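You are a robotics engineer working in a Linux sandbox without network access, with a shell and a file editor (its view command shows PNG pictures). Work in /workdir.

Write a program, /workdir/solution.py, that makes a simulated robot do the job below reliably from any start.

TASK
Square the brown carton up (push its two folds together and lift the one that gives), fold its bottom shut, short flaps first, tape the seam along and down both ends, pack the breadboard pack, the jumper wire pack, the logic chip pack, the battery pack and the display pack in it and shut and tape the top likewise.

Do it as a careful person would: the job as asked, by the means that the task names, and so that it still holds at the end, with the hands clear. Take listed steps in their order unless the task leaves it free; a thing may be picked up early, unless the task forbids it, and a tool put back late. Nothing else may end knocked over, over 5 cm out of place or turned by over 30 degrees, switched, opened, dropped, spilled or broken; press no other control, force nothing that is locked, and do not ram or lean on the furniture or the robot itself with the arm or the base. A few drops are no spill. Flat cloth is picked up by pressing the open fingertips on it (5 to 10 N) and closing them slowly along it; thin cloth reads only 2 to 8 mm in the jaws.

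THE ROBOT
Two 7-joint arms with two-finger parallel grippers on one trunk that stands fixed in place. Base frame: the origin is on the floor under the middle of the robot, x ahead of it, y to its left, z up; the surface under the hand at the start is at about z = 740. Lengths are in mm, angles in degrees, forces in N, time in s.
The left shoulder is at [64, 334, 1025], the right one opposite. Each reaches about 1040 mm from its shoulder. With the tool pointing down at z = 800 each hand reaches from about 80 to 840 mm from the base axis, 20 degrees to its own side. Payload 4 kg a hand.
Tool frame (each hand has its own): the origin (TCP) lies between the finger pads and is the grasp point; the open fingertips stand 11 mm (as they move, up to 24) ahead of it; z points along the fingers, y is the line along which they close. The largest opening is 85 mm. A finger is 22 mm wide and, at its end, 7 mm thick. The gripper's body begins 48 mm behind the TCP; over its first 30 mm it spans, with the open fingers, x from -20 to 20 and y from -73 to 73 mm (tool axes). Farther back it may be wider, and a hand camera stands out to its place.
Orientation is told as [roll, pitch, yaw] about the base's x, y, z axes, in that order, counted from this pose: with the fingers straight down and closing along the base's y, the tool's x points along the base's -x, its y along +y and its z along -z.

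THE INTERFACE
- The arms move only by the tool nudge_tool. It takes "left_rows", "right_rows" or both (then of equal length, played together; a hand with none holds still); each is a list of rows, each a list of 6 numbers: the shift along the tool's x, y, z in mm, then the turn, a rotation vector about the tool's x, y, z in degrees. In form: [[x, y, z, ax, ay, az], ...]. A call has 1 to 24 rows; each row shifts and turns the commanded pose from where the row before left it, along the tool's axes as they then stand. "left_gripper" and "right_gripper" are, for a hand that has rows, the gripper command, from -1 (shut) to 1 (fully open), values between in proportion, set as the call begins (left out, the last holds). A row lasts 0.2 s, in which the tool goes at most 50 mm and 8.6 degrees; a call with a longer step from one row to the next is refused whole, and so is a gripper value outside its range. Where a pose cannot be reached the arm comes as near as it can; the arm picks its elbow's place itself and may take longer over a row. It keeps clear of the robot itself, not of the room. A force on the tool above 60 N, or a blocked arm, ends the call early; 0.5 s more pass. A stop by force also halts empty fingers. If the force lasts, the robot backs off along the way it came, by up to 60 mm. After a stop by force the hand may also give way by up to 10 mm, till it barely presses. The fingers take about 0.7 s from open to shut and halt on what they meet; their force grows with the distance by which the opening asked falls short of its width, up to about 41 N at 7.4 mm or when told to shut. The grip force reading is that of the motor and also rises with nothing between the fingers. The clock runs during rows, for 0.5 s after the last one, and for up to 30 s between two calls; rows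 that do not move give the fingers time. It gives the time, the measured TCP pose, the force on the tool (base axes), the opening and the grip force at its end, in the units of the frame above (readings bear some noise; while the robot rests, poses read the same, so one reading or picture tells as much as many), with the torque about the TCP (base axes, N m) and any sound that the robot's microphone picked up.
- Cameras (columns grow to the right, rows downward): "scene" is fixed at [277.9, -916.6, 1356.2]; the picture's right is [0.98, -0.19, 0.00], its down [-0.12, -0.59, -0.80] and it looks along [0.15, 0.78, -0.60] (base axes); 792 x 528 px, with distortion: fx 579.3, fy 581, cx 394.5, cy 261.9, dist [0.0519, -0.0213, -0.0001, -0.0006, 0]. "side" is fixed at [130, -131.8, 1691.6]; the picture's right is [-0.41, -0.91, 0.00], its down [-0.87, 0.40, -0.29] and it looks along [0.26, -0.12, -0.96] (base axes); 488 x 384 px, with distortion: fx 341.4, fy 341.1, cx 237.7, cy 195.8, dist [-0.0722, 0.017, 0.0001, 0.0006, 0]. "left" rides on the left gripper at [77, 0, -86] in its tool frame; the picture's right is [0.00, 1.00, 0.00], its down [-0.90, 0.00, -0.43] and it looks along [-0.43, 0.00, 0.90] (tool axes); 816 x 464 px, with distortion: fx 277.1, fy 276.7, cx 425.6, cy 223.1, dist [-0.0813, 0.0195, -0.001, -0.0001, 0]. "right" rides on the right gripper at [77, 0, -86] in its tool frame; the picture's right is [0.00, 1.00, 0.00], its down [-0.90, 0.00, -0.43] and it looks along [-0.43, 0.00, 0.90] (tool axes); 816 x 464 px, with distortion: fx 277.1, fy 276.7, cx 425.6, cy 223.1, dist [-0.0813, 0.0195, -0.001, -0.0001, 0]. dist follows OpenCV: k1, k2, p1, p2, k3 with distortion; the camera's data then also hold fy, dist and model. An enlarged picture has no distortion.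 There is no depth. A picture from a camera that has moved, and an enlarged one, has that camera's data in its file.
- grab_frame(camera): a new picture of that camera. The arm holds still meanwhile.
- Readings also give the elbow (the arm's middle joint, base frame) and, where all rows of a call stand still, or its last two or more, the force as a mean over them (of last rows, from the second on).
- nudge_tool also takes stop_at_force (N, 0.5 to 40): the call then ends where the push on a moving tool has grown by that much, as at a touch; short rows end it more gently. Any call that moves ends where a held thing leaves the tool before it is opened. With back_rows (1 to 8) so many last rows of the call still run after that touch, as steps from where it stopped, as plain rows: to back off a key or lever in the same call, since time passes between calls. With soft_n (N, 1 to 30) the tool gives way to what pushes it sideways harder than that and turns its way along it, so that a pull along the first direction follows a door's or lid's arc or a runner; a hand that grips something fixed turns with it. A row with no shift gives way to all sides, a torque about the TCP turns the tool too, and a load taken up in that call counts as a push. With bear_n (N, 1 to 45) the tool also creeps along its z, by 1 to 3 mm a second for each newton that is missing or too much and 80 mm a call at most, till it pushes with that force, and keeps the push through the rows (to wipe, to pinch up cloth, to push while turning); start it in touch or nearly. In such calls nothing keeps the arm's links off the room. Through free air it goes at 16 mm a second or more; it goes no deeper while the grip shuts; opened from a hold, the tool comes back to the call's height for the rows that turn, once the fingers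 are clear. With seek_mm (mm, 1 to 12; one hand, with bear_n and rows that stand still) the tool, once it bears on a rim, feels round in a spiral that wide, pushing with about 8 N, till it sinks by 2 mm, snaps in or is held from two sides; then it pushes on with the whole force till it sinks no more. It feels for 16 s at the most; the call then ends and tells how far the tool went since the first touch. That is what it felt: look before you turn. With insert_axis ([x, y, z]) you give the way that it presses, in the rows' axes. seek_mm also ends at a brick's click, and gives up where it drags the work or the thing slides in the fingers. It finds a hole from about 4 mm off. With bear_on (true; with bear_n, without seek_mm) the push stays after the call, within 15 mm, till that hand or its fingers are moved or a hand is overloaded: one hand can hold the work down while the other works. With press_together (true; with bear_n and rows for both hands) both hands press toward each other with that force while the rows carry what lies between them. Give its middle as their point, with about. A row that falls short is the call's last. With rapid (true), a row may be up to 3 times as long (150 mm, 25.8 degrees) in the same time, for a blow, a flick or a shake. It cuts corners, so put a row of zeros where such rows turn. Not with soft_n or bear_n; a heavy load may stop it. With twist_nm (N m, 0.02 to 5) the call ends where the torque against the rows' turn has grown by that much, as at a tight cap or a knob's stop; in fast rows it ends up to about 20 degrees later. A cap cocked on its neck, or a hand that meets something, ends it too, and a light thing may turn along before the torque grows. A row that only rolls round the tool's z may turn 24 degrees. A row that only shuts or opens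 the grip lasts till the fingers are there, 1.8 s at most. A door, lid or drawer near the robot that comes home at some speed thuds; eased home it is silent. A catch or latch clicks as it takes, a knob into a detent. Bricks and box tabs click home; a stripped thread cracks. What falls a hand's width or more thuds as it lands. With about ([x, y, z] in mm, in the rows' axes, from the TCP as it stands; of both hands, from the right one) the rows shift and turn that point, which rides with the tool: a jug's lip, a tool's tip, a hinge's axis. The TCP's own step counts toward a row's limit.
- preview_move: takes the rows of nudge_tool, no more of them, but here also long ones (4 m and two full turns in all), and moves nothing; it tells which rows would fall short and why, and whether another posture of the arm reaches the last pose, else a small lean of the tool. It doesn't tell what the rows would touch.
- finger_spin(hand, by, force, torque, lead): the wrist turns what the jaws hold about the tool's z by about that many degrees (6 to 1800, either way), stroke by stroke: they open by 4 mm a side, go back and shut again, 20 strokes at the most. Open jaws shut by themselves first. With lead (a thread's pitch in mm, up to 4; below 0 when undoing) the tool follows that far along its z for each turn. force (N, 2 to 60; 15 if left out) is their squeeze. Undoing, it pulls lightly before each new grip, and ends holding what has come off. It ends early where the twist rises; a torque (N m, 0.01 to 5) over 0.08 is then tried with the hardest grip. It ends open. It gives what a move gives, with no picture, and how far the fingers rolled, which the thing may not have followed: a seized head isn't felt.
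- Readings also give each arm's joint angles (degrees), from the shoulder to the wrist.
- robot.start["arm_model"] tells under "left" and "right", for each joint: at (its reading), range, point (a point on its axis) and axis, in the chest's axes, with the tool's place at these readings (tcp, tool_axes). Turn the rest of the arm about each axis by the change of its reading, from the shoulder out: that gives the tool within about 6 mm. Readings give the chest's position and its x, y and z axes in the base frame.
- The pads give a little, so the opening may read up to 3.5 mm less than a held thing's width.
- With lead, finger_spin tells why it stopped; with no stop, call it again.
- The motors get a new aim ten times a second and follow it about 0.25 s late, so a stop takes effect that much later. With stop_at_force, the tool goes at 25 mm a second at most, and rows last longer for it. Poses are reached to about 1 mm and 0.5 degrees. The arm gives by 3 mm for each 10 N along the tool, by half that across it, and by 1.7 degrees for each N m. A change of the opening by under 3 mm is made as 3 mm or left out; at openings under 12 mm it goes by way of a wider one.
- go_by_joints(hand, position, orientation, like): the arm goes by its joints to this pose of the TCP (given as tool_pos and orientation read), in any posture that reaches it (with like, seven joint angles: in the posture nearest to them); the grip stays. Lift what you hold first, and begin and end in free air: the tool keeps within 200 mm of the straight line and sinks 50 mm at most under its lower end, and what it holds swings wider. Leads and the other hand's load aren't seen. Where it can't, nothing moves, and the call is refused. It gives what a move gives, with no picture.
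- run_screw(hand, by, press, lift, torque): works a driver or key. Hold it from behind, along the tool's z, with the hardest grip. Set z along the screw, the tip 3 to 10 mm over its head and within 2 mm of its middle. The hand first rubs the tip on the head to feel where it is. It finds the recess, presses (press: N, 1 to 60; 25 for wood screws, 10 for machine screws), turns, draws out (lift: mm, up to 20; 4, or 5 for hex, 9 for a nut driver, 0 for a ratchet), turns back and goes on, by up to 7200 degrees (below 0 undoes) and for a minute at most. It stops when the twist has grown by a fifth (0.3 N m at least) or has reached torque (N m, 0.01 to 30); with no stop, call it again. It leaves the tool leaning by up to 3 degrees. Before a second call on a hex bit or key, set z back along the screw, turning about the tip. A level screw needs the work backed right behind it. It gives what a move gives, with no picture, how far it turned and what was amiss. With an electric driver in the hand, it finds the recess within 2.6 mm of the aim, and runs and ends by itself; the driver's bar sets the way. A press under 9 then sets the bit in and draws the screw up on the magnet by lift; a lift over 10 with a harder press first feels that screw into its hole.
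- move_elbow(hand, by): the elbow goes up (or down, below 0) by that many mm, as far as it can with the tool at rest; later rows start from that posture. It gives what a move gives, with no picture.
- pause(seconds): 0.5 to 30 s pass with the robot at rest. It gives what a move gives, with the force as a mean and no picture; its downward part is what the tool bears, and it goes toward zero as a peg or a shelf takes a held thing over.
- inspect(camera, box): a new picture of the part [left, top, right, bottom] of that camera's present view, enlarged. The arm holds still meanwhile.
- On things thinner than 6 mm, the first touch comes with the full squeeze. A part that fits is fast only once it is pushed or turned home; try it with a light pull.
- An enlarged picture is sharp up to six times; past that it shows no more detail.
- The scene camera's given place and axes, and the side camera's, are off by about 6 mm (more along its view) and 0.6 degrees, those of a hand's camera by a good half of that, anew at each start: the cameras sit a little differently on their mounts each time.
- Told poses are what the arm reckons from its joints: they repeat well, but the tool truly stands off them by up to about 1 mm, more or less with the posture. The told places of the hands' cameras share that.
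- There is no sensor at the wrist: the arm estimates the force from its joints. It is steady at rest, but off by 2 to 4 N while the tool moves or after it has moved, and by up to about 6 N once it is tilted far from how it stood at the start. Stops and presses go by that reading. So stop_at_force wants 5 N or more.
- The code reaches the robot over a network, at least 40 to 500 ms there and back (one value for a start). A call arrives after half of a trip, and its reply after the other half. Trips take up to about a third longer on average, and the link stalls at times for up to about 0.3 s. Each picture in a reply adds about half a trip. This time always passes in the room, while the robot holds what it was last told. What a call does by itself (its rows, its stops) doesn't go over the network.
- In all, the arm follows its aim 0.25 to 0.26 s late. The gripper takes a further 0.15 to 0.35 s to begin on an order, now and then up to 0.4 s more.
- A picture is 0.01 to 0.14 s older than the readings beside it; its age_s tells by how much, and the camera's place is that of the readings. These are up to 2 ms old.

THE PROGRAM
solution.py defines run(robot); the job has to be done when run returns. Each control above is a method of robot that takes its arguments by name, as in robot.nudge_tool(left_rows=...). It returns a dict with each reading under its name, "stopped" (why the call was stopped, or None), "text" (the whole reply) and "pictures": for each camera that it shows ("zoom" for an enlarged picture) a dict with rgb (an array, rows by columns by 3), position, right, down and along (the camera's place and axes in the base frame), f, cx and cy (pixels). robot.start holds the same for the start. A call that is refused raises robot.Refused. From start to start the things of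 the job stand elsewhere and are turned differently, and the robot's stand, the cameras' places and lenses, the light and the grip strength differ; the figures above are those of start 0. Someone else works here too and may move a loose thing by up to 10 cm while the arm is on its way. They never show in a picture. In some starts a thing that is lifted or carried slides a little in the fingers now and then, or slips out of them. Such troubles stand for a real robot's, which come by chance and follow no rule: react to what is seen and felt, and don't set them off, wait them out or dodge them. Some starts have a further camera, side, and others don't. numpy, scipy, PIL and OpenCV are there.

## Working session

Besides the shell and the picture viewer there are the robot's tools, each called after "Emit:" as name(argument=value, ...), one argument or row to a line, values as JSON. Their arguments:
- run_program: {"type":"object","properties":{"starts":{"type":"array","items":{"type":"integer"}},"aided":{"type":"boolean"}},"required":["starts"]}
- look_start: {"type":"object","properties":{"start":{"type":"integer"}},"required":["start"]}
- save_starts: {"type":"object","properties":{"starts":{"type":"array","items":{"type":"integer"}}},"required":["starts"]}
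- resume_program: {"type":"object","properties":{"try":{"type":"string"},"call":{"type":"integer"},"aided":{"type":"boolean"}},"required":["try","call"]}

Start 0 reads:
t: 0.0
left_tool_pos: [376.2, -6.6, 976.3]
left_orientation: [0.0, 0.0, 0.1]
left_wrist_force: [0.0, 0.0, 0.0]
left_moment: [0.0, 0.0, 0.0]
left_opening: 85.1
left_gripper_force: 0.0
left_joint angles: [44.0, 24.4, -3.8, 88.7, 1.6, 67.0, 131.8]
left_elbow: [188.0, 212.9, 1408.0]
right_tool_pos: [429.6, -456.7, 1082.7]
right_orientation: [0.0, 0.0, 0.0]
right_wrist_force: [0.0, 0.0, 0.0]
right_moment: [0.0, 0.0, 0.0]
right_opening: 85.1
right_gripper_force: 0.1
right_joint angles: [10.7, 11.8, 37.6, 88.4, -7.3, 82.2, -152.7]
right_elbow: [150.0, -320.1, 1436.0]
chest position: [-0.1, 0.0, 1024.7]
chest axes: [[1.0, 0.0004, 0.0], [-0.0004, 1.0, 0.0], [0.0, 0.0, 1.0]]
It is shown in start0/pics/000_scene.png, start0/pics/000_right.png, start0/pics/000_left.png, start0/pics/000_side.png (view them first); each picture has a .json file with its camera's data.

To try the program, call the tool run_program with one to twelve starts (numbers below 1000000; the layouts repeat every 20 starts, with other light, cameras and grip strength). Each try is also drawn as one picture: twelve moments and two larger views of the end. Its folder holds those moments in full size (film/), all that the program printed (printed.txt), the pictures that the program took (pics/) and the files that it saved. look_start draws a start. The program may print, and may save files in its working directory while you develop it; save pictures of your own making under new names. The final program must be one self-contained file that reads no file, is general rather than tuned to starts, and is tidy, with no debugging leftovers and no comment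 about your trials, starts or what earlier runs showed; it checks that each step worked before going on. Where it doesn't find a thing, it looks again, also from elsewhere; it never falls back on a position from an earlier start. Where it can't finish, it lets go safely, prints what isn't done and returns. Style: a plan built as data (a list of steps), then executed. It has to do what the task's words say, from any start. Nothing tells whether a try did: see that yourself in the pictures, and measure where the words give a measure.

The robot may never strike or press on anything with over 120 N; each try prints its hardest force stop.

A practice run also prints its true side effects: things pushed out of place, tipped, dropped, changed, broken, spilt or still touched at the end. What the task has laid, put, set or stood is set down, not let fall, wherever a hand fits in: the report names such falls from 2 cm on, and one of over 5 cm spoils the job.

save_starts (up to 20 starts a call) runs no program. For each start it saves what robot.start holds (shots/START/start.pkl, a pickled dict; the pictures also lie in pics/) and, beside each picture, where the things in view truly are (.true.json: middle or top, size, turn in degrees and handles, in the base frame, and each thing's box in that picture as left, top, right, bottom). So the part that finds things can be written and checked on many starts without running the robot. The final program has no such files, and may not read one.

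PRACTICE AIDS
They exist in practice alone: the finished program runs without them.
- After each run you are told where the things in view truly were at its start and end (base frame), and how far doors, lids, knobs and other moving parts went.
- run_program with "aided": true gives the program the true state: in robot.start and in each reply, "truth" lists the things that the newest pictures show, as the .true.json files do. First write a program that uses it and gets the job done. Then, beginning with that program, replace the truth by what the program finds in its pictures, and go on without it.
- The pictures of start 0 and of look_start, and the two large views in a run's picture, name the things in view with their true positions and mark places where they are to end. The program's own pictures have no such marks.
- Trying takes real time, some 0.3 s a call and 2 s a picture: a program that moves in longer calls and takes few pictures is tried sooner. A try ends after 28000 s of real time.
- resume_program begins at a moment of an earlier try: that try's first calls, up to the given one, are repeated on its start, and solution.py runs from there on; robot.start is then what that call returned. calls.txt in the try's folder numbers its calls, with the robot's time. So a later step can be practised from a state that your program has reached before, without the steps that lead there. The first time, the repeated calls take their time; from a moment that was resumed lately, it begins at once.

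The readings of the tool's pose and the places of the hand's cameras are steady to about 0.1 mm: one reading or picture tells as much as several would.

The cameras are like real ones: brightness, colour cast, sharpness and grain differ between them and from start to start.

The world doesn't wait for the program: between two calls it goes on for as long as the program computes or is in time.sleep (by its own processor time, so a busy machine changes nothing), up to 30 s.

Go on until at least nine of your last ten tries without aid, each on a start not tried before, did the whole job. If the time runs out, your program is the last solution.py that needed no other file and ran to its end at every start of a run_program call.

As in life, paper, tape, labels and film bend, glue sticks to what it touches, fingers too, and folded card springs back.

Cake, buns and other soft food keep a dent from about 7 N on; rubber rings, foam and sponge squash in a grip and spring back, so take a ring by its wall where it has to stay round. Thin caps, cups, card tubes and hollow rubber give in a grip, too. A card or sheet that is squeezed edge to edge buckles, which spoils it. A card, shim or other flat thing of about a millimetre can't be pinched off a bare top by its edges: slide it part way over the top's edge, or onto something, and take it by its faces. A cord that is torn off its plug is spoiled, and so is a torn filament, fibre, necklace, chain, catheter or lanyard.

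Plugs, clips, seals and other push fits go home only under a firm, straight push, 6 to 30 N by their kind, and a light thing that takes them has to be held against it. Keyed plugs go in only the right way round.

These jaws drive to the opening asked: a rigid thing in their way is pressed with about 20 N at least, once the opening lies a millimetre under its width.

```bash
cd /workdir; ls -laR . | head -60; nproc; free -g; python3 -V; python3 -c "import numpy, scipy, cv2, PIL; print(numpy.__version__, scipy.__version__, cv2.__version__, PIL.__version__)"
```

```text
.:
total 16
drwxr-xr-x  4 agent agent 4096 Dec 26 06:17 .
drwxr-xr-x 22 root  root  4096 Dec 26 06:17 ..
drwxr-xr-x  2 agent agent 4096 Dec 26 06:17 pics
drwxr-xr-x  3 agent agent 4096 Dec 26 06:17 start0

./pics:
total 8
drwxr-xr-x 2 agent agent 4096 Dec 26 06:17 .
drwxr-xr-x 4 agent agent 4096 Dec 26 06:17 ..

./start0:
total 12
drwxr-xr-x 3 agent agent 4096 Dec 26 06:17 .
drwxr-xr-x 4 agent agent 4096 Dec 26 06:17 ..
drwxr-xr-x 2 agent agent 4096 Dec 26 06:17 pics

./start0/pics:
total 1816
drwxr-xr-x 2 agent agent   4096 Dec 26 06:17 .
drwxr-xr-x 3 agent agent   4096 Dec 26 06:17 ..
-rw-r--r-- 1 agent agent    272 Jan  1  1970 000_left.json
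-rw-r--r-- 1 agent agent 466596 Jan  1  1970 000_left.png
-rw-r--r-- 1 agent agent    273 Jan  1  1970 000_right.json
-rw-r--r-- 1 agent agent 484467 Jan  1  1970 000_right.png
-rw-r--r-- 1 agent agent    276 Jan  1  1970 000_scene.json
-rw-r--r-- 1 agent agent 597248 Jan  1  1970 000_scene.png
-rw-r--r-- 1 agent agent    274 Jan  1  1970 000_side.json
-rw-r--r-- 1 agent agent 281470 Jan  1  1970 000_side.png
2
               total        used        free      shared  buff/cache   available
Mem:               3           0           3           0           0           3
Swap:              0           0           0
Python 3.13.15
2.3.5 1.16.1 4.12.0 12.3.0
```

View /workdir/start0/pics/000_scene.png

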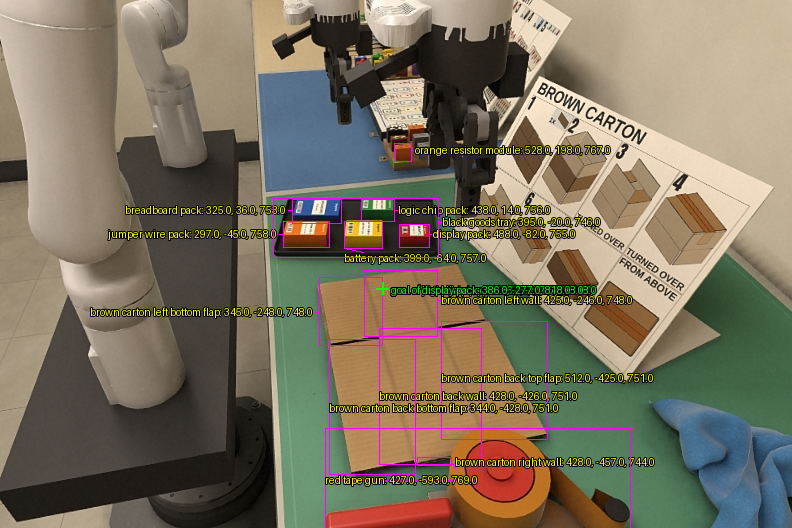

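View /workdir/start0/pics/000_right.png

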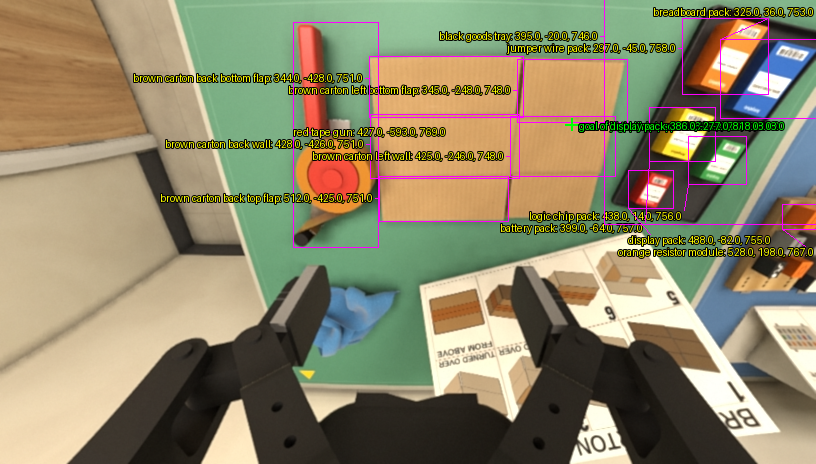

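View /workdir/start0/pics/000_left.png

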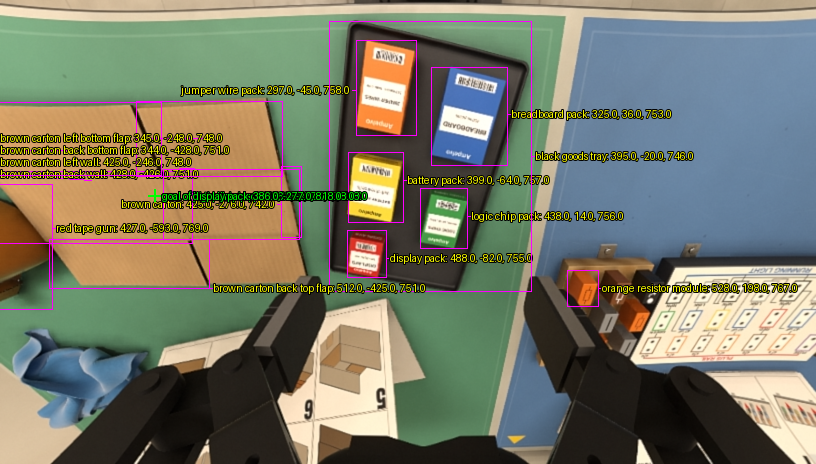

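View /workdir/start0/pics/000_side.png

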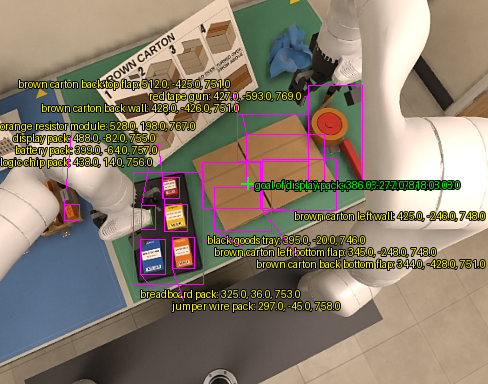

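Emit:
save_starts(
  starts=[0,1,2,3,4,5,6,7,8,9,10,11,12,13,14,15,16,17,18,19],
)

```text
shots/0: start.pkl, pics/000_scene.true.json, pics/000_right.true.json, pics/000_left.true.json, pics/000_side.true.json
shots/1: start.pkl, pics/000_scene.true.json, pics/000_right.true.json, pics/000_left.true.json, pics/000_side.true.json
shots/2: start.pkl, pics/000_scene.true.json, pics/000_right.true.json, pics/000_left.true.json, pics/000_side.true.json
shots/3: start.pkl, pics/000_scene.true.json, pics/000_right.true.json, pics/000_left.true.json, pics/000_side.true.json
shots/4: start.pkl, pics/000_scene.true.json, pics/000_right.true.json, pics/000_left.true.json, pics/000_side.true.json
shots/5: start.pkl, pics/000_scene.true.json, pics/000_right.true.json, pics/000_left.true.json, pics/000_side.true.json
shots/6: start.pkl, pics/000_scene.true.json, pics/000_right.true.json, pics/000_left.true.json, pics/000_side.true.json
shots/7: start.pkl, pics/000_scene.true.json, pics/000_right.true.json, pics/000_left.true.json, pics/000_side.true.json
shots/8: start.pkl, pics/000_scene.true.json, pics/000_right.true.json, pics/000_left.true.json, pics/000_side.true.json
shots/9: start.pkl, pics/000_scene.true.json, pics/000_right.true.json, pics/000_left.true.json, pics/000_side.true.json
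shots/10: start.pkl, pics/000_scene.true.json, pics/000_right.true.json, pics/000_left.true.json, pics/000_side.true.json
shots/11: start.pkl, pics/000_scene.true.json, pics/000_right.true.json, pics/000_left.true.json, pics/000_side.true.json
shots/12: start.pkl, pics/000_scene.true.json, pics/000_right.true.json, pics/000_left.true.json, pics/000_side.true.json
shots/13: start.pkl, pics/000_scene.true.json, pics/000_right.true.json, pics/000_left.true.json, pics/000_side.true.json
shots/14: start.pkl, pics/000_scene.true.json, pics/000_right.true.json, pics/000_left.true.json, pics/000_side.true.json
shots/15: start.pkl, pics/000_scene.true.json, pics/000_right.true.json, pics/000_left.true.json, pics/000_side.true.json
shots/16: start.pkl, pics/000_scene.true.json, pics/000_right.true.json, pics/000_left.true.json, pics/000_side.true.json
shots/17: start.pkl, pics/000_scene.true.json, pics/000_right.true.json, pics/000_left.true.json, pics/000_side.true.json
shots/18: start.pkl, pics/000_scene.true.json, pics/000_right.true.json, pics/000_left.true.json, pics/000_side.true.json
shots/19: start.pkl, pics/000_scene.true.json, pics/000_right.true.json, pics/000_left.true.json, pics/000_side.true.json
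```

```bash
cd /workdir; cat start0/pics/*.json; ls -R shots | head -40
```

```text
{"position": [298.3, -7.3, 1062.3], "right": [-0.0015, 1.0, -0.0014], "down": [0.9027, 0.002, 0.4302], "along": [0.4302, -0.0005, -0.9027], "f": 277.1, "cx": 425.6, "cy": 223.1, "fy": 276.7, "dist": [-0.0813, 0.0195, -0.001, -0.0001, 0], "model": "radial", "age_s": 0.046}{"position": [352.4, -456.4, 1168.5], "right": [-0.0008, 1.0, -0.0013], "down": [0.9024, 0.0013, 0.431], "along": [0.431, -0.0008, -0.9024], "f": 277.1, "cx": 425.6, "cy": 223.1, "fy": 276.7, "dist": [-0.0813, 0.0195, -0.001, -0.0001, 0], "model": "radial", "age_s": 0.016}{"position": [277.9, -916.6, 1356.2], "right": [0.981, -0.1939, 0.0], "down": [-0.1166, -0.5901, -0.7989], "along": [0.1549, 0.7837, -0.6015], "f": 579.3, "cx": 394.5, "cy": 261.9, "fy": 581.0, "dist": [0.0519, -0.0213, -0.0001, -0.0006, 0], "model": "radial", "age_s": 0.123}{"position": [130.0, -131.8, 1691.6], "right": [-0.4148, -0.9099, 0.0], "down": [-0.872, 0.3975, -0.2859], "along": [0.2601, -0.1186, -0.9583], "f": 341.4, "cx": 237.7, "cy": 195.8, "fy": 341.1, "dist": [-0.0722, 0.017, 0.0001, 0.0006, 0], "model": "radial", "age_s": 0.123}shots:
0
1
10
11
12
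13
14
15
16
17
18
19
2
3
4
5
6
7
8
9

shots/0:
pics
start.pkl

shots/0/pics:
000_left.json
000_left.png
000_left.true.json
000_right.json
000_right.png
000_right.true.json
000_scene.json
000_scene.png
000_scene.true.json
000_side.json
000_side.png
000_side.true.json
```

```bash
cd /workdir; cat shots/0/pics/000_right.true.json; echo; cat shots/0/pics/000_scene.true.json; python3 -c "
import pickle
d=pickle.load(open('shots/0/start.pkl','rb'))
for k,v in d.items():
    if k=='pictures':
        for c,p in v.items(): print(c,{a:(b if a!='rgb' else b.shape) for a,b in p.items()})
    else: print(k,':',v)
"
```

```text
{"time_s": 0.0, "things": [{"name": "brown carton", "centre": [425.0, -276.0, 742.0], "size": [210.0, 91.0, 4.0], "yaw": -89.0, "tilt": 0, "foot_top_z": [740.0, 743.0]}, {"name": "breadboard pack", "centre": [325.0, 36.0, 753.0], "size": [56.0, 86.0, 18.0], "yaw": -102.0, "tilt": 0, "foot_top_z": [744.0, 762.0], "box": [720, 39, 817, 118]}, {"name": "brown carton inside", "top": [386.0, -277.0, 818.0], "size": [198.0, 138.0], "yaw": -89.0}, {"name": "jumper wire pack", "centre": [297.0, -45.0, 758.0], "size": [44.0, 76.0, 28.0], "yaw": -102.0, "tilt": 0, "foot_top_z": [744.0, 772.0], "box": [682, 18, 768, 94]}, {"name": "logic chip pack", "centre": [438.0, 14.0, 756.0], "size": [42.0, 62.0, 24.0], "yaw": -102.0, "tilt": 0, "foot_top_z": [744.0, 768.0], "box": [688, 136, 746, 184]}, {"name": "battery pack", "centre": [399.0, -64.0, 757.0], "size": [50.0, 66.0, 26.0], "yaw": -102.0, "tilt": 0, "foot_top_z": [744.0, 770.0], "box": [649, 107, 715, 161]}, {"name": "display pack", "centre": [488.0, -82.0, 755.0], "size": [40.0, 52.0, 22.0], "yaw": -102.0, "tilt": 0, "foot_top_z": [744.0, 766.0], "box": [628, 170, 673, 208]}, {"name": "black goods tray", "centre":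 [395.0, -20.0, 746.0], "size": [180.0, 290.0, 12.0], "yaw": -102.0, "tilt": 0, "foot_top_z": [740.0, 752.0], "box": [604, -2, 839, 224]}, {"name": "orange resistor module", "centre": [528.0, 198.0, 767.0], "size": [19.0, 35.0, 45.0], "yaw": -90.0, "tilt": 0, "foot_top_z": [745.0, 790.0], "box": [782, 204, 829, 229]}, {"name": "brown carton back wall", "centre": [428.0, -426.0, 751.0], "moves": "turns", "axis": [-1.0, -0.02, 0.0], "pivot": [430.0, -531.0, 749.0], "now": 178.0, "shut_open": [90.0, 0.0], "box": [370, 114, 519, 178]}, {"name": "brown carton left bottom flap", "centre": [345.0, -248.0, 748.0], "handles": [[315.0, -272.0, 749.0]], "moves": "turns", "axis": [0.02, -1.0, 0.03], "pivot": [383.0, -247.0, 748.0], "now": 0.0, "shut_open": [90.0, 0.0], "box": [517, 59, 627, 122]}, {"name": "brown carton left wall", "centre": [425.0, -246.0, 748.0], "moves": "turns", "axis": [-1.0, -0.02, 0.0], "pivot": [426.0, -321.0, 749.0], "now": 2.0, "shut_open": [90.0, 0.0], "box": [510, 116, 615, 176]}, {"name": "brown carton right wall", "centre": [428.0, -457.0, 744.0], "moves": "turns", "axis": [-1.0, -0.02, 0.0], "pivot": [427.0, -381.0, 743.0], "now": 2.0, "shut_open": [90.0, 0.0]}, {"name": "red tape gun", "centre": [427.0, -593.0, 769.0], "size": [307.0, 125.0, 58.0], "yaw": -4.0, "tilt": 0, "foot_top_z": [740.0, 798.0], "handles": [[332.0, -605.0, 769.0]], "box": [293, 22, 378, 247]}, {"name": "brown carton back top flap", "centre": [512.0, -425.0, 751.0], "handles": [[541.0, -424.0, 751.0]], "moves": "turns", "axis": [-0.02, 1.0, 0.0], "pivot": [473.0, -426.0, 751.0], "now": 0.0, "shut_open": [90.0, 0.0], "box": [379, 176, 508, 221]}, {"name": "brown carton back bottom flap", "centre": [344.0, -428.0, 751.0], "handles": [[315.0, -462.0, 751.0]], "moves": "turns", "axis":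 [0.02, -1.0, 0.0], "pivot": [382.0, -427.0, 751.0], "now": 0.0, "shut_open": [90.0, 0.0], "box": [369, 56, 523, 117]}]}
{"time_s": 0.0, "things": [{"name": "brown carton", "centre": [425.0, -276.0, 742.0], "size": [210.0, 91.0, 4.0], "yaw": -89.0, "tilt": 0, "foot_top_z": [740.0, 743.0]}, {"name": "breadboard pack", "centre": [325.0, 36.0, 753.0], "size": [56.0, 86.0, 18.0], "yaw": -102.0, "tilt": 0, "foot_top_z": [744.0, 762.0], "box": [292, 199, 341, 223]}, {"name": "brown carton inside", "top": [386.0, -277.0, 818.0], "size": [198.0, 138.0], "yaw": -89.0}, {"name": "jumper wire pack", "centre": [297.0, -45.0, 758.0], "size": [44.0, 76.0, 28.0], "yaw": -102.0, "tilt": 0, "foot_top_z": [744.0, 772.0], "box": [283, 221, 329, 247]}, {"name": "logic chip pack", "centre": [438.0, 14.0, 756.0], "size": [42.0, 62.0, 24.0], "yaw": -102.0, "tilt": 0, "foot_top_z": [744.0, 768.0], "box": [361, 199, 394, 221]}, {"name": "battery pack", "centre": [399.0, -64.0, 757.0], "size": [50.0, 66.0, 26.0], "yaw": -102.0, "tilt": 0, "foot_top_z": [744.0, 770.0], "box": [344, 221, 382, 248]}, {"name": "display pack", "centre": [488.0, -82.0, 755.0], "size": [40.0, 52.0, 22.0], "yaw": -102.0, "tilt": 0, "foot_top_z": [744.0, 766.0], "box": [399, 224, 429, 247]}, {"name": "black goods tray", "centre": [395.0, -20.0, 746.0], "size": [180.0, 290.0, 12.0], "yaw": -102.0, "tilt": 0, "foot_top_z": [740.0, 752.0], "box": [273, 198, 438, 257]}, {"name": "orange resistor module", "centre": [528.0, 198.0, 767.0], "size": [19.0, 35.0, 45.0], "yaw": -90.0, "tilt": 0, "foot_top_z": [745.0, 790.0], "box": [394, 143, 411, 161]}, {"name": "brown carton back wall", "centre": [428.0, -426.0, 751.0], "moves": "turns", "axis": [-1.0, -0.02, 0.0], "pivot": [430.0, -531.0, 749.0], "now": 178.0, "shut_open": [90.0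, 0.0], "box": [379, 328, 481, 464]}, {"name": "brown carton left bottom flap", "centre": [345.0, -248.0, 748.0], "handles": [[315.0, -272.0, 749.0]], "moves": "turns", "axis": [0.02, -1.0, 0.03], "pivot": [383.0, -247.0, 748.0], "now": 0.0, "shut_open": [90.0, 0.0], "box": [319, 277, 382, 345]}, {"name": "brown carton left wall", "centre": [425.0, -246.0, 748.0], "moves": "turns", "axis": [-1.0, -0.02, 0.0], "pivot": [426.0, -321.0, 749.0], "now": 2.0, "shut_open": [90.0, 0.0], "box": [364, 270, 437, 336]}, {"name": "brown carton right wall", "centre": [428.0, -457.0, 744.0], "moves": "turns", "axis": [-1.0, -0.02, 0.0], "pivot": [427.0, -381.0, 743.0], "now": 2.0, "shut_open": [90.0, 0.0], "box": [417, 457, 451, 465]}, {"name": "red tape gun", "centre": [427.0, -593.0, 769.0], "size": [307.0, 125.0, 58.0], "yaw": -4.0, "tilt": 0, "foot_top_z": [740.0, 798.0], "handles": [[332.0, -605.0, 769.0]], "box": [325, 428, 630, 532]}, {"name": "brown carton back top flap", "centre": [512.0, -425.0, 751.0], "handles": [[541.0, -424.0, 751.0]], "moves": "turns", "axis": [-0.02, 1.0, 0.0], "pivot": [473.0, -426.0, 751.0], "now": 0.0, "shut_open": [90.0, 0.0], "box": [441, 321, 547, 439]}, {"name": "brown carton back bottom flap", "centre": [344.0, -428.0, 751.0], "handles": [[315.0, -462.0, 751.0]], "moves": "turns", "axis": [0.02, -1.0, 0.0], "pivot": [382.0, -427.0, 751.0], "now": 0.0, "shut_open": [90.0, 0.0], "box": [329, 339, 415, 474]}]}stopped : None
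text : t: 0.0
left_tool_pos: [376.2, -6.6, 976.3]
left_orientation: [0.0, 0.0, 0.1]
left_wrist_force: [0.0, 0.0, 0.0]
left_moment: [0.0, 0.0, 0.0]
left_opening: 85.1
left_gripper_force: 0.0
left_joint angles: [44.0, 24.4, -3.8, 88.7, 1.6, 67.0, 131.8]
left_elbow: [188.0, 212.9, 1408.0]
right_tool_pos: [429.6, -456.7, 1082.7]
right_orientation: [0.0, 0.0, 0.0]
right_wrist_force: [0.0, 0.0, 0.0]
right_moment: [0.0, 0.0, 0.0]
right_opening: 85.1
right_gripper_force: 0.1
right_joint angles: [10.7, 11.8, 37.6, 88.4, -7.3, 82.2, -152.7]
right_elbow: [150.0, -320.1, 1436.0]
chest position: [-0.1, 0.0, 1024.7]
chest axes: [[1.0, 0.0004, 0.0], [-0.0004, 1.0, 0.0], [0.0, 0.0, 1.0]]
t : 0.0
left_tool_pos : [376.2, -6.6, 976.3]
left_orientation : [0.0, 0.0, 0.1]
left_wrist_force : [0.0, 0.0, 0.0]
left_moment : [0.0, 0.0, 0.0]
left_opening : 85.1
left_gripper_force : 0.0
left_joint angles : [44.0, 24.4, -3.8, 88.7, 1.6, 67.0, 131.8]
left_elbow : [188.0, 212.9, 1408.0]
right_tool_pos : [429.6, -456.7, 1082.7]
right_orientation : [0.0, 0.0, 0.0]
right_wrist_force : [0.0, 0.0, 0.0]
right_moment : [0.0, 0.0, 0.0]
right_opening : 85.1
right_gripper_force : 0.1
right_joint angles : [10.7, 11.8, 37.6, 88.4, -7.3, 82.2, -152.7]
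right_elbow : [150.0, -320.1, 1436.0]
chest position : [-0.1, 0.0, 1024.7]
chest axes : [[1.0, 0.0004, 0.0], [-0.0004, 1.0, 0.0], [0.0, 0.0, 1.0]]
scene {'position': array([ 277.9, -916.6, 1356.2]), 'right': array([ 0.981 , -0.1939,  0.    ]), 'down': array([-0.1166, -0.5901, -0.7989]), 'along': array([ 0.1549,  0.7837, -0.6015]), 'f': 579.3, 'cx': 394.5, 'cy': 261.9, 'fy': 581.0, 'dist': array([ 0.0519, -0.0213, -0.0001, -0.0006,  0.    ]), 'model': 'radial', 'age_s': 0.123, 'rgb': (528, 792, 3)}
right {'position': array([ 352.4, -456.4, 1168.5]), 'right': array([-8.0e-04,  1.0e+00, -1.3e-03]), 'down': array([0.9024, 0.0013, 0.431 ]), 'along': array([ 4.310e-01, -8.000e-04, -9.024e-01]), 'f': 277.1, 'cx': 425.6, 'cy': 223.1, 'fy': 276.7, 'dist': array([-0.0813,  0.0195, -0.001 , -0.0001,  0.    ]), 'model': 'radial', 'age_s': 0.016, 'rgb': (464, 816, 3)}
left {'position': array([ 298.3,   -7.3, 1062.3]), 'right': array([-0.0015,  1.    , -0.0014]), 'down': array([0.9027, 0.002 , 0.4302]), 'along': array([ 4.302e-01, -5.000e-04, -9.027e-01]), 'f': 277.1, 'cx': 425.6, 'cy': 223.1, 'fy': 276.7, 'dist': array([-0.0813,  0.0195, -0.001 , -0.0001,  0.    ]), 'model': 'radial', 'age_s': 0.046, 'rgb': (464, 816, 3)}
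side {'position': array([ 130. , -131.8, 1691.6]), 'right': array([-0.4148, -0.9099,  0.    ]), 'down': array([-0.872 ,  0.3975, -0.2859]), 'along': array([ 0.2601, -0.1186, -0.9583]), 'f': 341.4, 'cx': 237.7, 'cy': 195.8, 'fy': 341.1, 'dist': array([-0.0722,  0.017 ,  0.0001,  0.0006,  0.    ]), 'model': 'radial', 'age_s': 0.123, 'rgb': (384, 488, 3)}
arm_model : {'left': {'at': [44.04, 24.38, -3.78, 88.67, 1.64, 67.02, 131.81], 'range': [[-175.0, 175.0], [-126.0, 126.0], [-175.0, 175.0], [2.0, 145.0], [-175.0, 175.0], [-117.0, 117.0], [-175.0, 175.0]], 'point': [[60.0, 330.0, -128.4], [63.7, 333.9, 0.0], [130.6, 278.1, 191.6], [188.4, 213.4, 383.4], [311.7, 66.2, 302.2], [376.6, -6.6, 260.8], [376.4, -6.8, 93.3]], 'axis': [[0.0, 0.0, -1.0], [0.6951, 0.7189, 0.0], [0.2968, -0.287, 0.9108], [0.7368, 0.6756, -0.0272], [0.6143, -0.6856, -0.3906], [0.7446, 0.6676, -0.0009], [-0.0008, -0.0005, -1.0]], 'slides': [False, False, False, False, False, False, False], 'tcp': [376.2, -6.8, -48.7], 'tool_axes': [[-1.0, -0.0013, 0.0008], [-0.0013, 1.0, -0.0005], [-0.0008, -0.0005, -1.0]]}, 'right': {'at': [10.7, 11.84, 37.63, 88.44, -7.27, 82.17, -152.66], 'range': [[-175.0, 175.0], [-126.0, 126.0], [-175.0, 175.0], [2.0, 145.0], [-175.0, 175.0], [-117.0, 117.0], [-175.0, 175.0]], 'point': [[60.0, -330.0, -128.4], [61.0, -335.3, 0.0], [104.6, -333.5, 205.9], [149.8, -319.8, 411.0], [336.1, -409.0, 381.9], [429.4, -457.0, 367.5], [429.6, -456.9, 200.0]], 'axis': [[0.0, 0.0, 1.0], [-0.1857, 0.9826, 0.0], [-0.2017, -0.0381, -0.9787], [0.4401, 0.8892, -0.1253], [-0.8802, 0.4548, 0.1359], [0.4591, 0.8884, 0.0001], [-0.0004, 0.0001, 1.0]], 'slides': [False, False, False, False, False, False, False], 'tcp': [429.6, -456.9, 58.0], 'tool_axes': [[-1.0, -0.0002, -0.0004], [-0.0002, 1.0, -0.0001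], [0.0004, -0.0001, -1.0]]}}
```

View /workdir/shots/0/pics/000_scene.png

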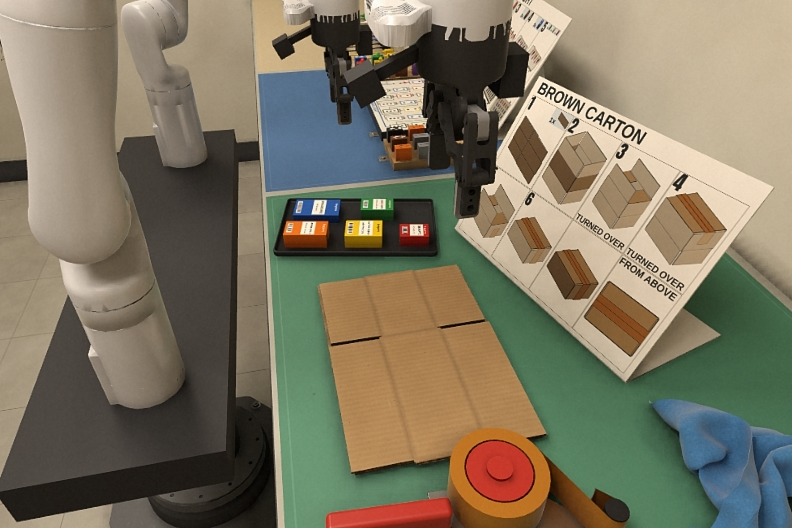

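```bash
cd /workdir; mkdir -p view; cat > /tmp/m.py <<'E'
import cv2, numpy as np, os, json
for cam in ['scene','right','left','side']:
    ims=[]
    for s in range(20):
        p=f'shots/{s}/pics/000_{cam}.png'
        im=cv2.imread(p) if os.path.exists(p) else np.zeros((100,100,3),np.uint8)
        im=cv2.resize(im,(480,320),interpolation=cv2.INTER_AREA)
        cv2.putText(im,str(s),(5,25),0,0.9,(0,255,255),2)
        ims.append(im)
    cv2.imwrite(f'view/all_{cam}.png',np.vstack([np.hstack(ims[i*4:i*4+4]) for i in range(5)]))
for s in range(20):
    th={}
    for cam in ['scene','right','left','side']:
        p=f'shots/{s}/pics/000_{cam}.true.json'
        if os.path.exists(p):
            for t in json.load(open(p))['things']: th[t['name']]=t
    print('---',s, os.path.exists(f'shots/{s}/pics/000_side.png'))
    for n in ['brown carton','brown carton inside','red tape gun','black goods tray']:
        t=th.get(n)
        if t: print('  ',n,t.get('centre',t.get('top')),t['size'],t['yaw'],t.get('handles',''))
    print('   other:',[n for n in th if 'carton' not in n and 'pack' not in n and n not in('red tape gun','black goods tray')])
E
python3 /tmp/m.py
```

```text
--- 0 True
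   brown carton [425.0, -276.0, 742.0] [210.0, 91.0, 4.0] -89.0 
   brown carton inside [386.0, -277.0, 818.0] [198.0, 138.0] -89.0 
   red tape gun [427.0, -593.0, 769.0] [307.0, 125.0, 58.0] -4.0 [[332.0, -605.0, 769.0]]
   black goods tray [395.0, -20.0, 746.0] [180.0, 290.0, 12.0] -102.0 
   other: ['orange resistor module']
--- 1 True
   brown carton [486.0, -227.0, 742.0] [210.0, 91.0, 4.0] -90.0 
   brown carton inside [446.0, -227.0, 818.0] [198.0, 138.0] -90.0 
   other: []
--- 2 True
   brown carton [473.0, -131.0, 742.0] [210.0, 91.0, 4.0] -85.0 
   brown carton inside [434.0, -134.0, 818.0] [198.0, 138.0] -85.0 
   black goods tray [491.0, 127.0, 746.0] [180.0, 290.0, 12.0] 95.0 
   other: ['orange resistor module', 'link module', 'brown resistor module', 'transistor module']
--- 3 True
   brown carton [407.0, -173.0, 742.0] [210.0, 91.0, 4.0] -80.0 
   brown carton inside [368.0, -180.0, 818.0] [198.0, 138.0] -80.0 
   black goods tray [396.0, 64.0, 746.0] [180.0, 290.0, 12.0] 95.0 
   other: ['orange resistor module', 'link module', 'transistor module', 'brown resistor module']
--- 4 True
   brown carton [404.0, -274.0, 742.0] [210.0, 91.0, 4.0] -85.0 
   brown carton inside [365.0, -278.0, 818.0] [198.0, 138.0] -85.0 
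   red tape gun [399.0, -632.0, 769.0] [307.0, 125.0, 58.0] 4.0 [[307.0, -656.0, 769.0]]
   black goods tray [492.0, 9.0, 746.0] [180.0, 290.0, 12.0] -172.0 
   other: []
--- 5 True
   brown carton [447.0, -223.0, 742.0] [210.0, 91.0, 4.0] -59.0 
   brown carton inside [413.0, -244.0, 818.0] [198.0, 138.0] -59.0 
   black goods tray [403.0, 93.0, 746.0] [180.0, 290.0, 12.0] 2.0 
   other: ['orange resistor module', 'link module', 'brown resistor module', 'transistor module']
--- 6 True
   brown carton [434.0, -194.0, 742.0] [210.0, 91.0, 4.0] -108.0 
   brown carton inside [396.0, -181.0, 818.0] [198.0, 138.0] -108.0 
   red tape gun [523.0, -579.0, 769.0] [307.0, 125.0, 58.0] -5.0 [[428.0, -588.0, 769.0]]
   black goods tray [464.0, 87.0, 746.0] [180.0, 290.0, 12.0] -96.0 
   other: ['orange resistor module']
--- 7 True
   brown carton [386.0, -276.0, 742.0] [210.0, 91.0, 4.0] -84.0 
   brown carton inside [347.0, -280.0, 818.0] [198.0, 138.0] -84.0 
   red tape gun [435.0, -593.0, 769.0] [307.0, 125.0, 58.0] 2.0 [[342.0, -613.0, 769.0]]
   black goods tray [410.0, 11.0, 746.0] [180.0, 290.0, 12.0] 170.0 
   other: ['orange resistor module', 'link module']
--- 8 True
   brown carton [434.0, -113.0, 742.0] [210.0, 91.0, 4.0] -90.0 
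   brown carton inside [395.0, -113.0, 818.0] [198.0, 138.0] -90.0 
   other: ['orange resistor module', 'link module', 'brown resistor module', 'transistor module']
--- 9 True
   brown carton [478.0, -253.0, 742.0] [210.0, 91.0, 4.0] -87.0 
   brown carton inside [439.0, -255.0, 818.0] [198.0, 138.0] -87.0 
   black goods tray [508.0, 51.0, 746.0] [180.0, 290.0, 12.0] -7.0 
   other: ['orange resistor module', 'link module']
--- 10 True
   brown carton [382.0, -174.0, 742.0] [210.0, 91.0, 4.0] -80.0 
   brown carton inside [343.0, -181.0, 818.0] [198.0, 138.0] -80.0 
   black goods tray [438.0, 112.0, 746.0] [180.0, 290.0, 12.0] -9.0 
   other: ['orange resistor module', 'link module', 'transistor module']
--- 11 True
   brown carton [542.0, -270.0, 742.0] [210.0, 91.0, 4.0] -79.0 
   brown carton inside [503.0, -278.0, 818.0] [198.0, 138.0] -79.0 
   other: ['transistor module']
--- 12 True
   brown carton inside [400.0, -261.0, 818.0] [198.0, 138.0] -106.0 
   red tape gun [524.0, -609.0, 769.0] [307.0, 125.0, 58.0] -7.0 [[429.0, -615.0, 769.0]]
   other: ['transistor module', 'orange resistor module', 'brown resistor module']
--- 13 True
   brown carton [475.0, -192.0, 742.0] [210.0, 91.0, 4.0] -86.0 
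   brown carton inside [435.0, -195.0, 818.0] [198.0, 138.0] -86.0 
   black goods tray [450.0, 74.0, 746.0] [180.0, 290.0, 12.0] 85.0 
   other: []
--- 14 True
   brown carton [446.0, -175.0, 742.0] [210.0, 91.0, 4.0] -115.0 
   brown carton inside [410.0, -159.0, 818.0] [198.0, 138.0] -115.0 
   black goods tray [391.0, 153.0, 746.0] [180.0, 290.0, 12.0] -84.0 
   other: ['orange resistor module', 'link module', 'transistor module']
--- 15 True
   brown carton [471.0, -154.0, 742.0] [210.0, 91.0, 4.0] -110.0 
   brown carton inside [433.0, -141.0, 818.0] [198.0, 138.0] -110.0 
   black goods tray [463.0, 113.0, 746.0] [180.0, 290.0, 12.0] -95.0 
   other: ['orange resistor module']
--- 16 True
   brown carton [435.0, -184.0, 742.0] [210.0, 91.0, 4.0] -79.0 
   brown carton inside [397.0, -192.0, 818.0] [198.0, 138.0] -79.0 
   red tape gun [433.0, -526.0, 769.0] [307.0, 125.0, 58.0] -18.0 [[338.0, -514.0, 769.0]]
   black goods tray [483.0, 117.0, 746.0] [180.0, 290.0, 12.0] -1.0 
   other: []
--- 17 True
   brown carton [382.0, -163.0, 742.0] [210.0, 91.0, 4.0] -77.0 
   brown carton inside [344.0, -172.0, 818.0] [198.0, 138.0] -77.0 
   red tape gun [405.0, -512.0, 769.0] [307.0, 125.0, 58.0] 7.0 [[314.0, -540.0, 769.0]]
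   black goods tray [405.0, 84.0, 746.0] [180.0, 290.0, 12.0] 83.0 
   other: []
--- 18 True
   brown carton [389.0, -199.0, 742.0] [210.0, 91.0, 4.0] -86.0 
   brown carton inside [349.0, -202.0, 818.0] [198.0, 138.0] -86.0 
   red tape gun [412.0, -552.0, 769.0] [307.0, 125.0, 58.0] 21.0 [[331.0, -602.0, 769.0]]
   black goods tray [423.0, 106.0, 746.0] [180.0, 290.0, 12.0] -96.0 
   other: ['orange resistor module']
--- 19 True
   brown carton [480.0, -233.0, 742.0] [210.0, 91.0, 4.0] -113.0 
   brown carton inside [444.0, -217.0, 818.0] [198.0, 138.0] -113.0 
   black goods tray [396.0, 109.0, 746.0] [180.0, 290.0, 12.0] -179.0 
   other: ['orange resistor module', 'link module', 'brown resistor module', 'transistor module']
```

View /workdir/view/all_scene.png

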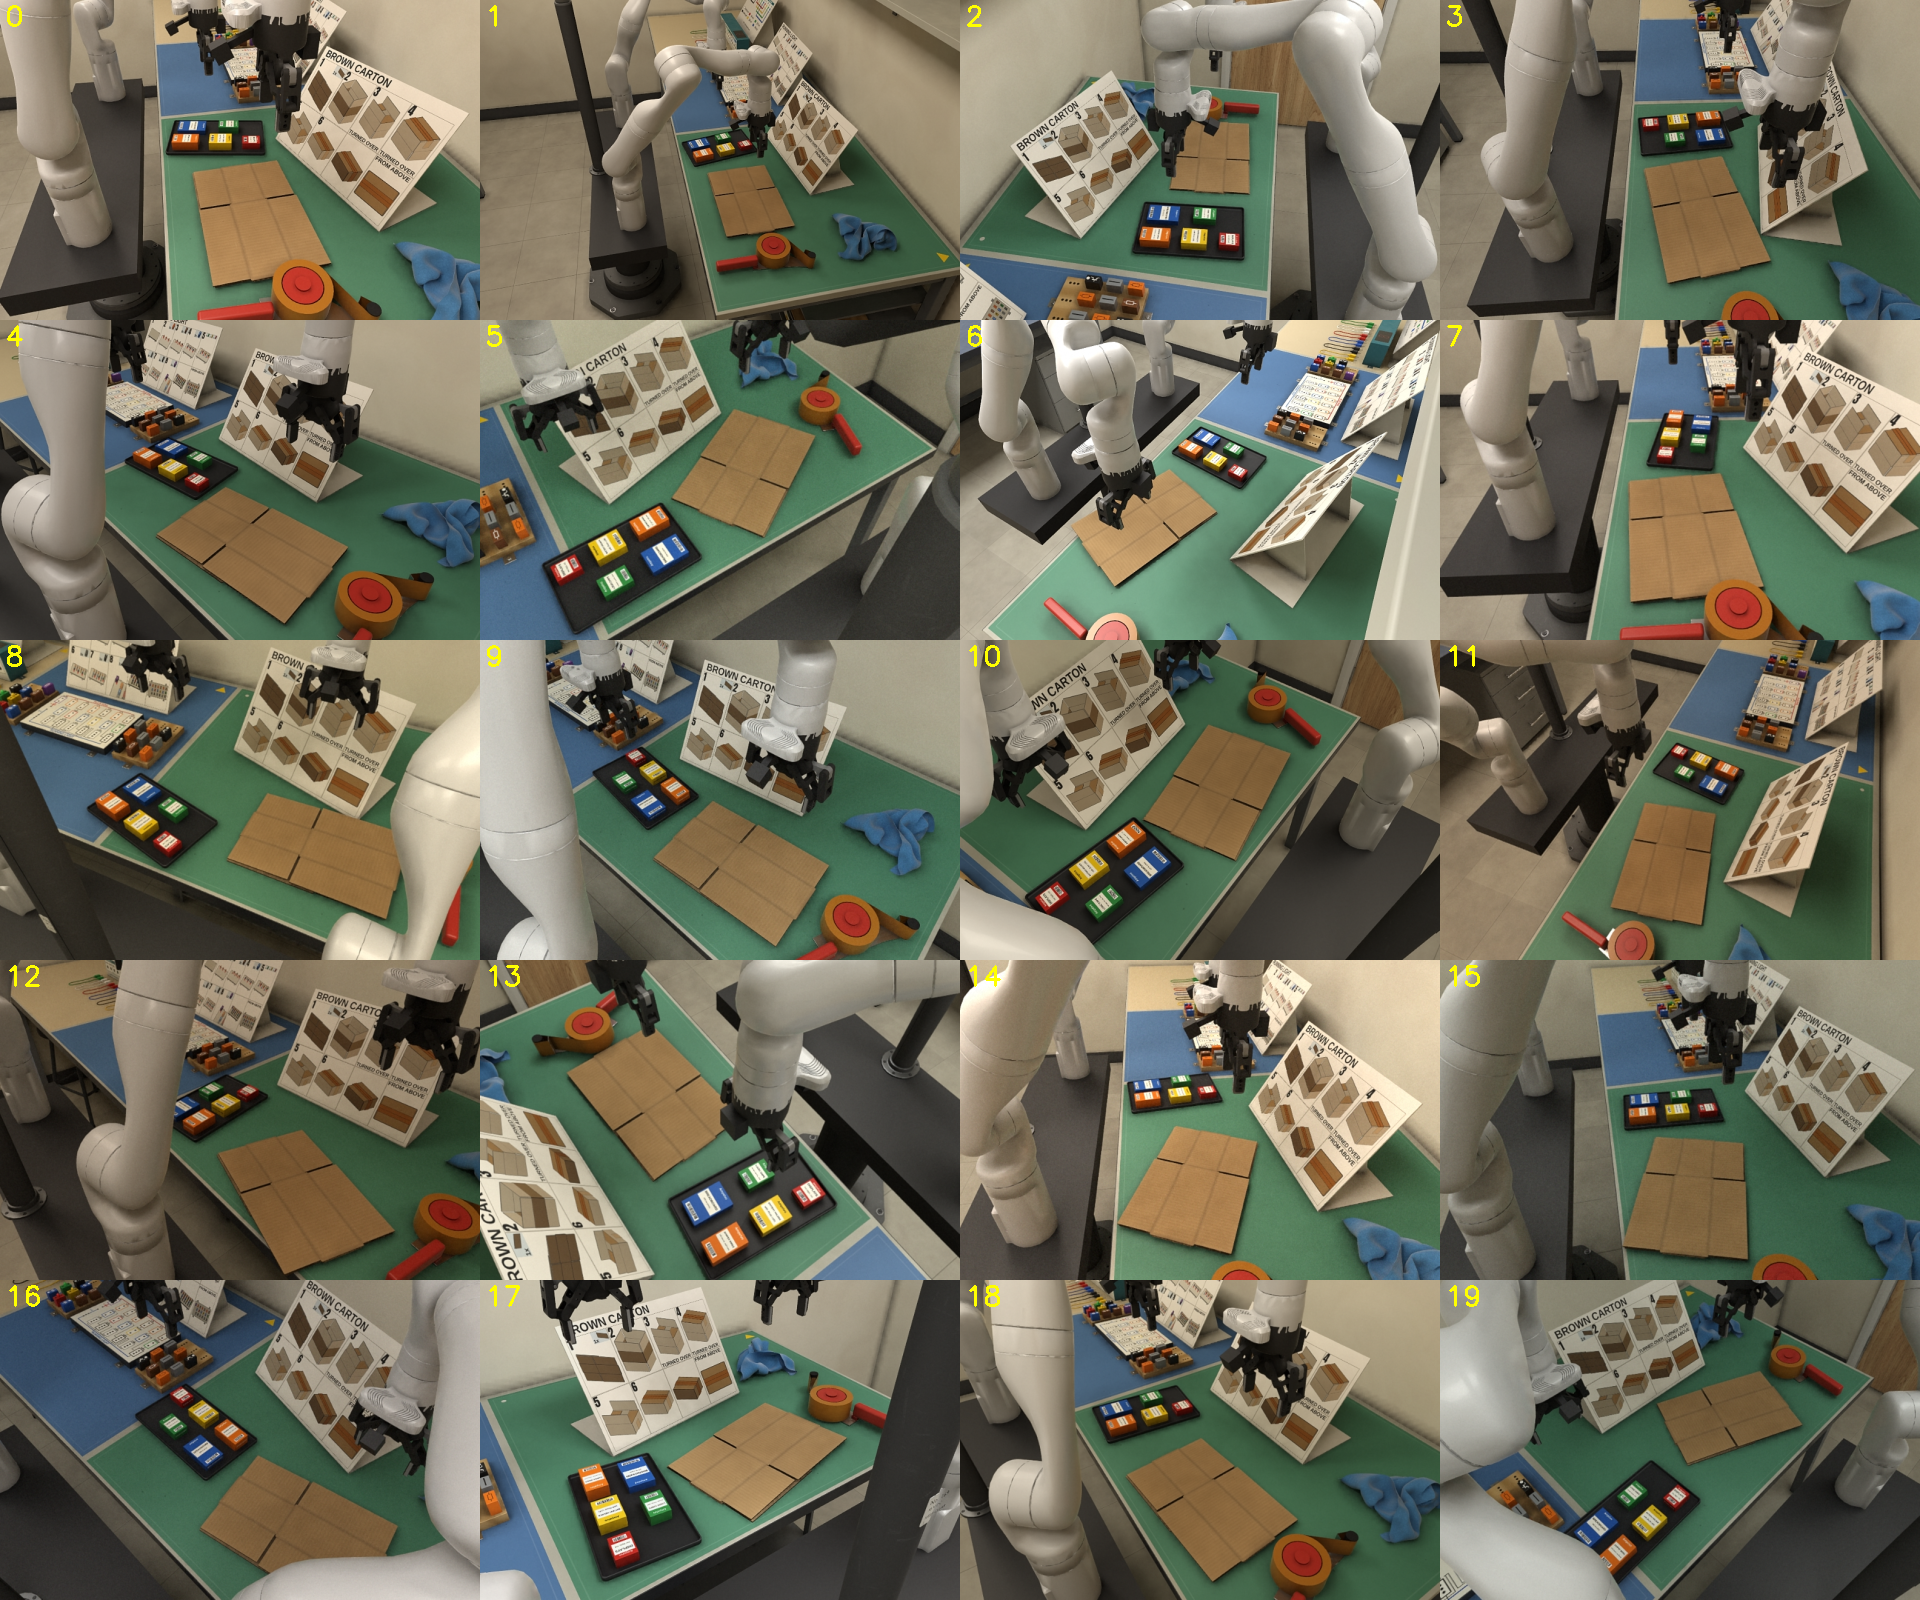

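```bash
cd /workdir; mkdir -p dev; cat > dev/lib0.py <<'E'
import numpy as np, cv2, pickle, json
from scipy.spatial.transform import Rotation as Rot
R0 = np.diag([-1., 1., -1.])
def rpy2R(o): return Rot.from_euler('xyz', o, degrees=True).as_matrix() @ R0
def R2rpy(R): return Rot.from_matrix(R @ R0.T).as_euler('xyz', degrees=True)
def rot(ax, deg): 
    ax=np.array(ax,float); return Rot.from_rotvec(ax/np.linalg.norm(ax)*np.radians(deg)).as_matrix()
def pose(r, h): return np.array(r[h+'_tool_pos'], float), rpy2R(r[h+'_orientation'])
def rows_to(p0, Ra, p1, Rb, step=45., astep=8., n=None):
    rv = Rot.from_matrix(Ra.T @ Rb).as_rotvec(degrees=True)
    if n is None: n = max(1, int(np.ceil(max(np.linalg.norm(p1-p0)/step, np.linalg.norm(rv)/astep))))
    rows=[]; R=Ra
    for i in range(n):
        rows.append([float(v) for v in list(R.T@(p1-p0)/n)+list(rv/n)])
        R = R @ Rot.from_rotvec(rv/n, degrees=True).as_matrix()
    return rows
class B:
    def __init__(s, robot): s.rb=robot; s.r=robot.start
    def go(s, h, p, R=None, g=None, **kw):
        p0,Ra=pose(s.r,h)
        rows=rows_to(p0,Ra,np.array(p,float),Ra if R is None else R, step=kw.pop('step',45.))
        while rows:
            a={h+'_rows':rows[:24]}; rows=rows[24:]
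            if g is not None: a[h+'_gripper']=g
            s.r=s.rb.nudge_tool(**a,**kw)
            if s.r['stopped']: print('STOP',s.r['stopped']); break
        return s.r
E
cat > dev/e1.py <<'E'
def run(robot):
    b=B(robot)
    print([a for a in dir(robot) if not a.startswith('_')])
    print(json.dumps(robot.start.get('truth'),default=str)[:3000])
    robot.inspect(camera='scene', box=[440,60,790,390])
    r=b.go('right',[430,-590,960],rpy2R([0,0,0]))
    print(r['text']); print(r.keys(), r['pictures'].keys())
    r=robot.grab_frame(camera='right')
    print(r['text']); print(r.keys(), r['pictures'].keys())
    r=robot.inspect(camera='right', box=[300,0,560,300])
    print(r['text']); print({k:v for k,v in r['pictures']['zoom'].items() if k!='rgb'})
    b.go('right',[520,-590,900],rpy2R([0,0,0]))
    robot.inspect(camera='right', box=[300,50,560,310])
    b.go('right',[430,-590,900],rpy2R([0,0,0]))
    robot.inspect(camera='right', box=[300,50,560,310])
    b.go('right',[430,-450,900],rpy2R([-40,0,0]))
    robot.grab_frame(camera='right')
    robot.inspect(camera='right', box=[280,30,580,330])
    b.go('right',[430,-720,900],rpy2R([40,0,0]))
    robot.grab_frame(camera='right')
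    robot.inspect(camera='right', box=[280,30,580,330])
    b.go('right',[430,-400,1000],rpy2R([0,0,0]))
    b.go('right',[430,-300,1000],rpy2R([0,-30,0]))
    robot.grab_frame(camera='right')
    robot.inspect(camera='right', box=[280,80,580,380])
E
cat dev/lib0.py dev/e1.py > solution.py
```

```text
(no output)
```

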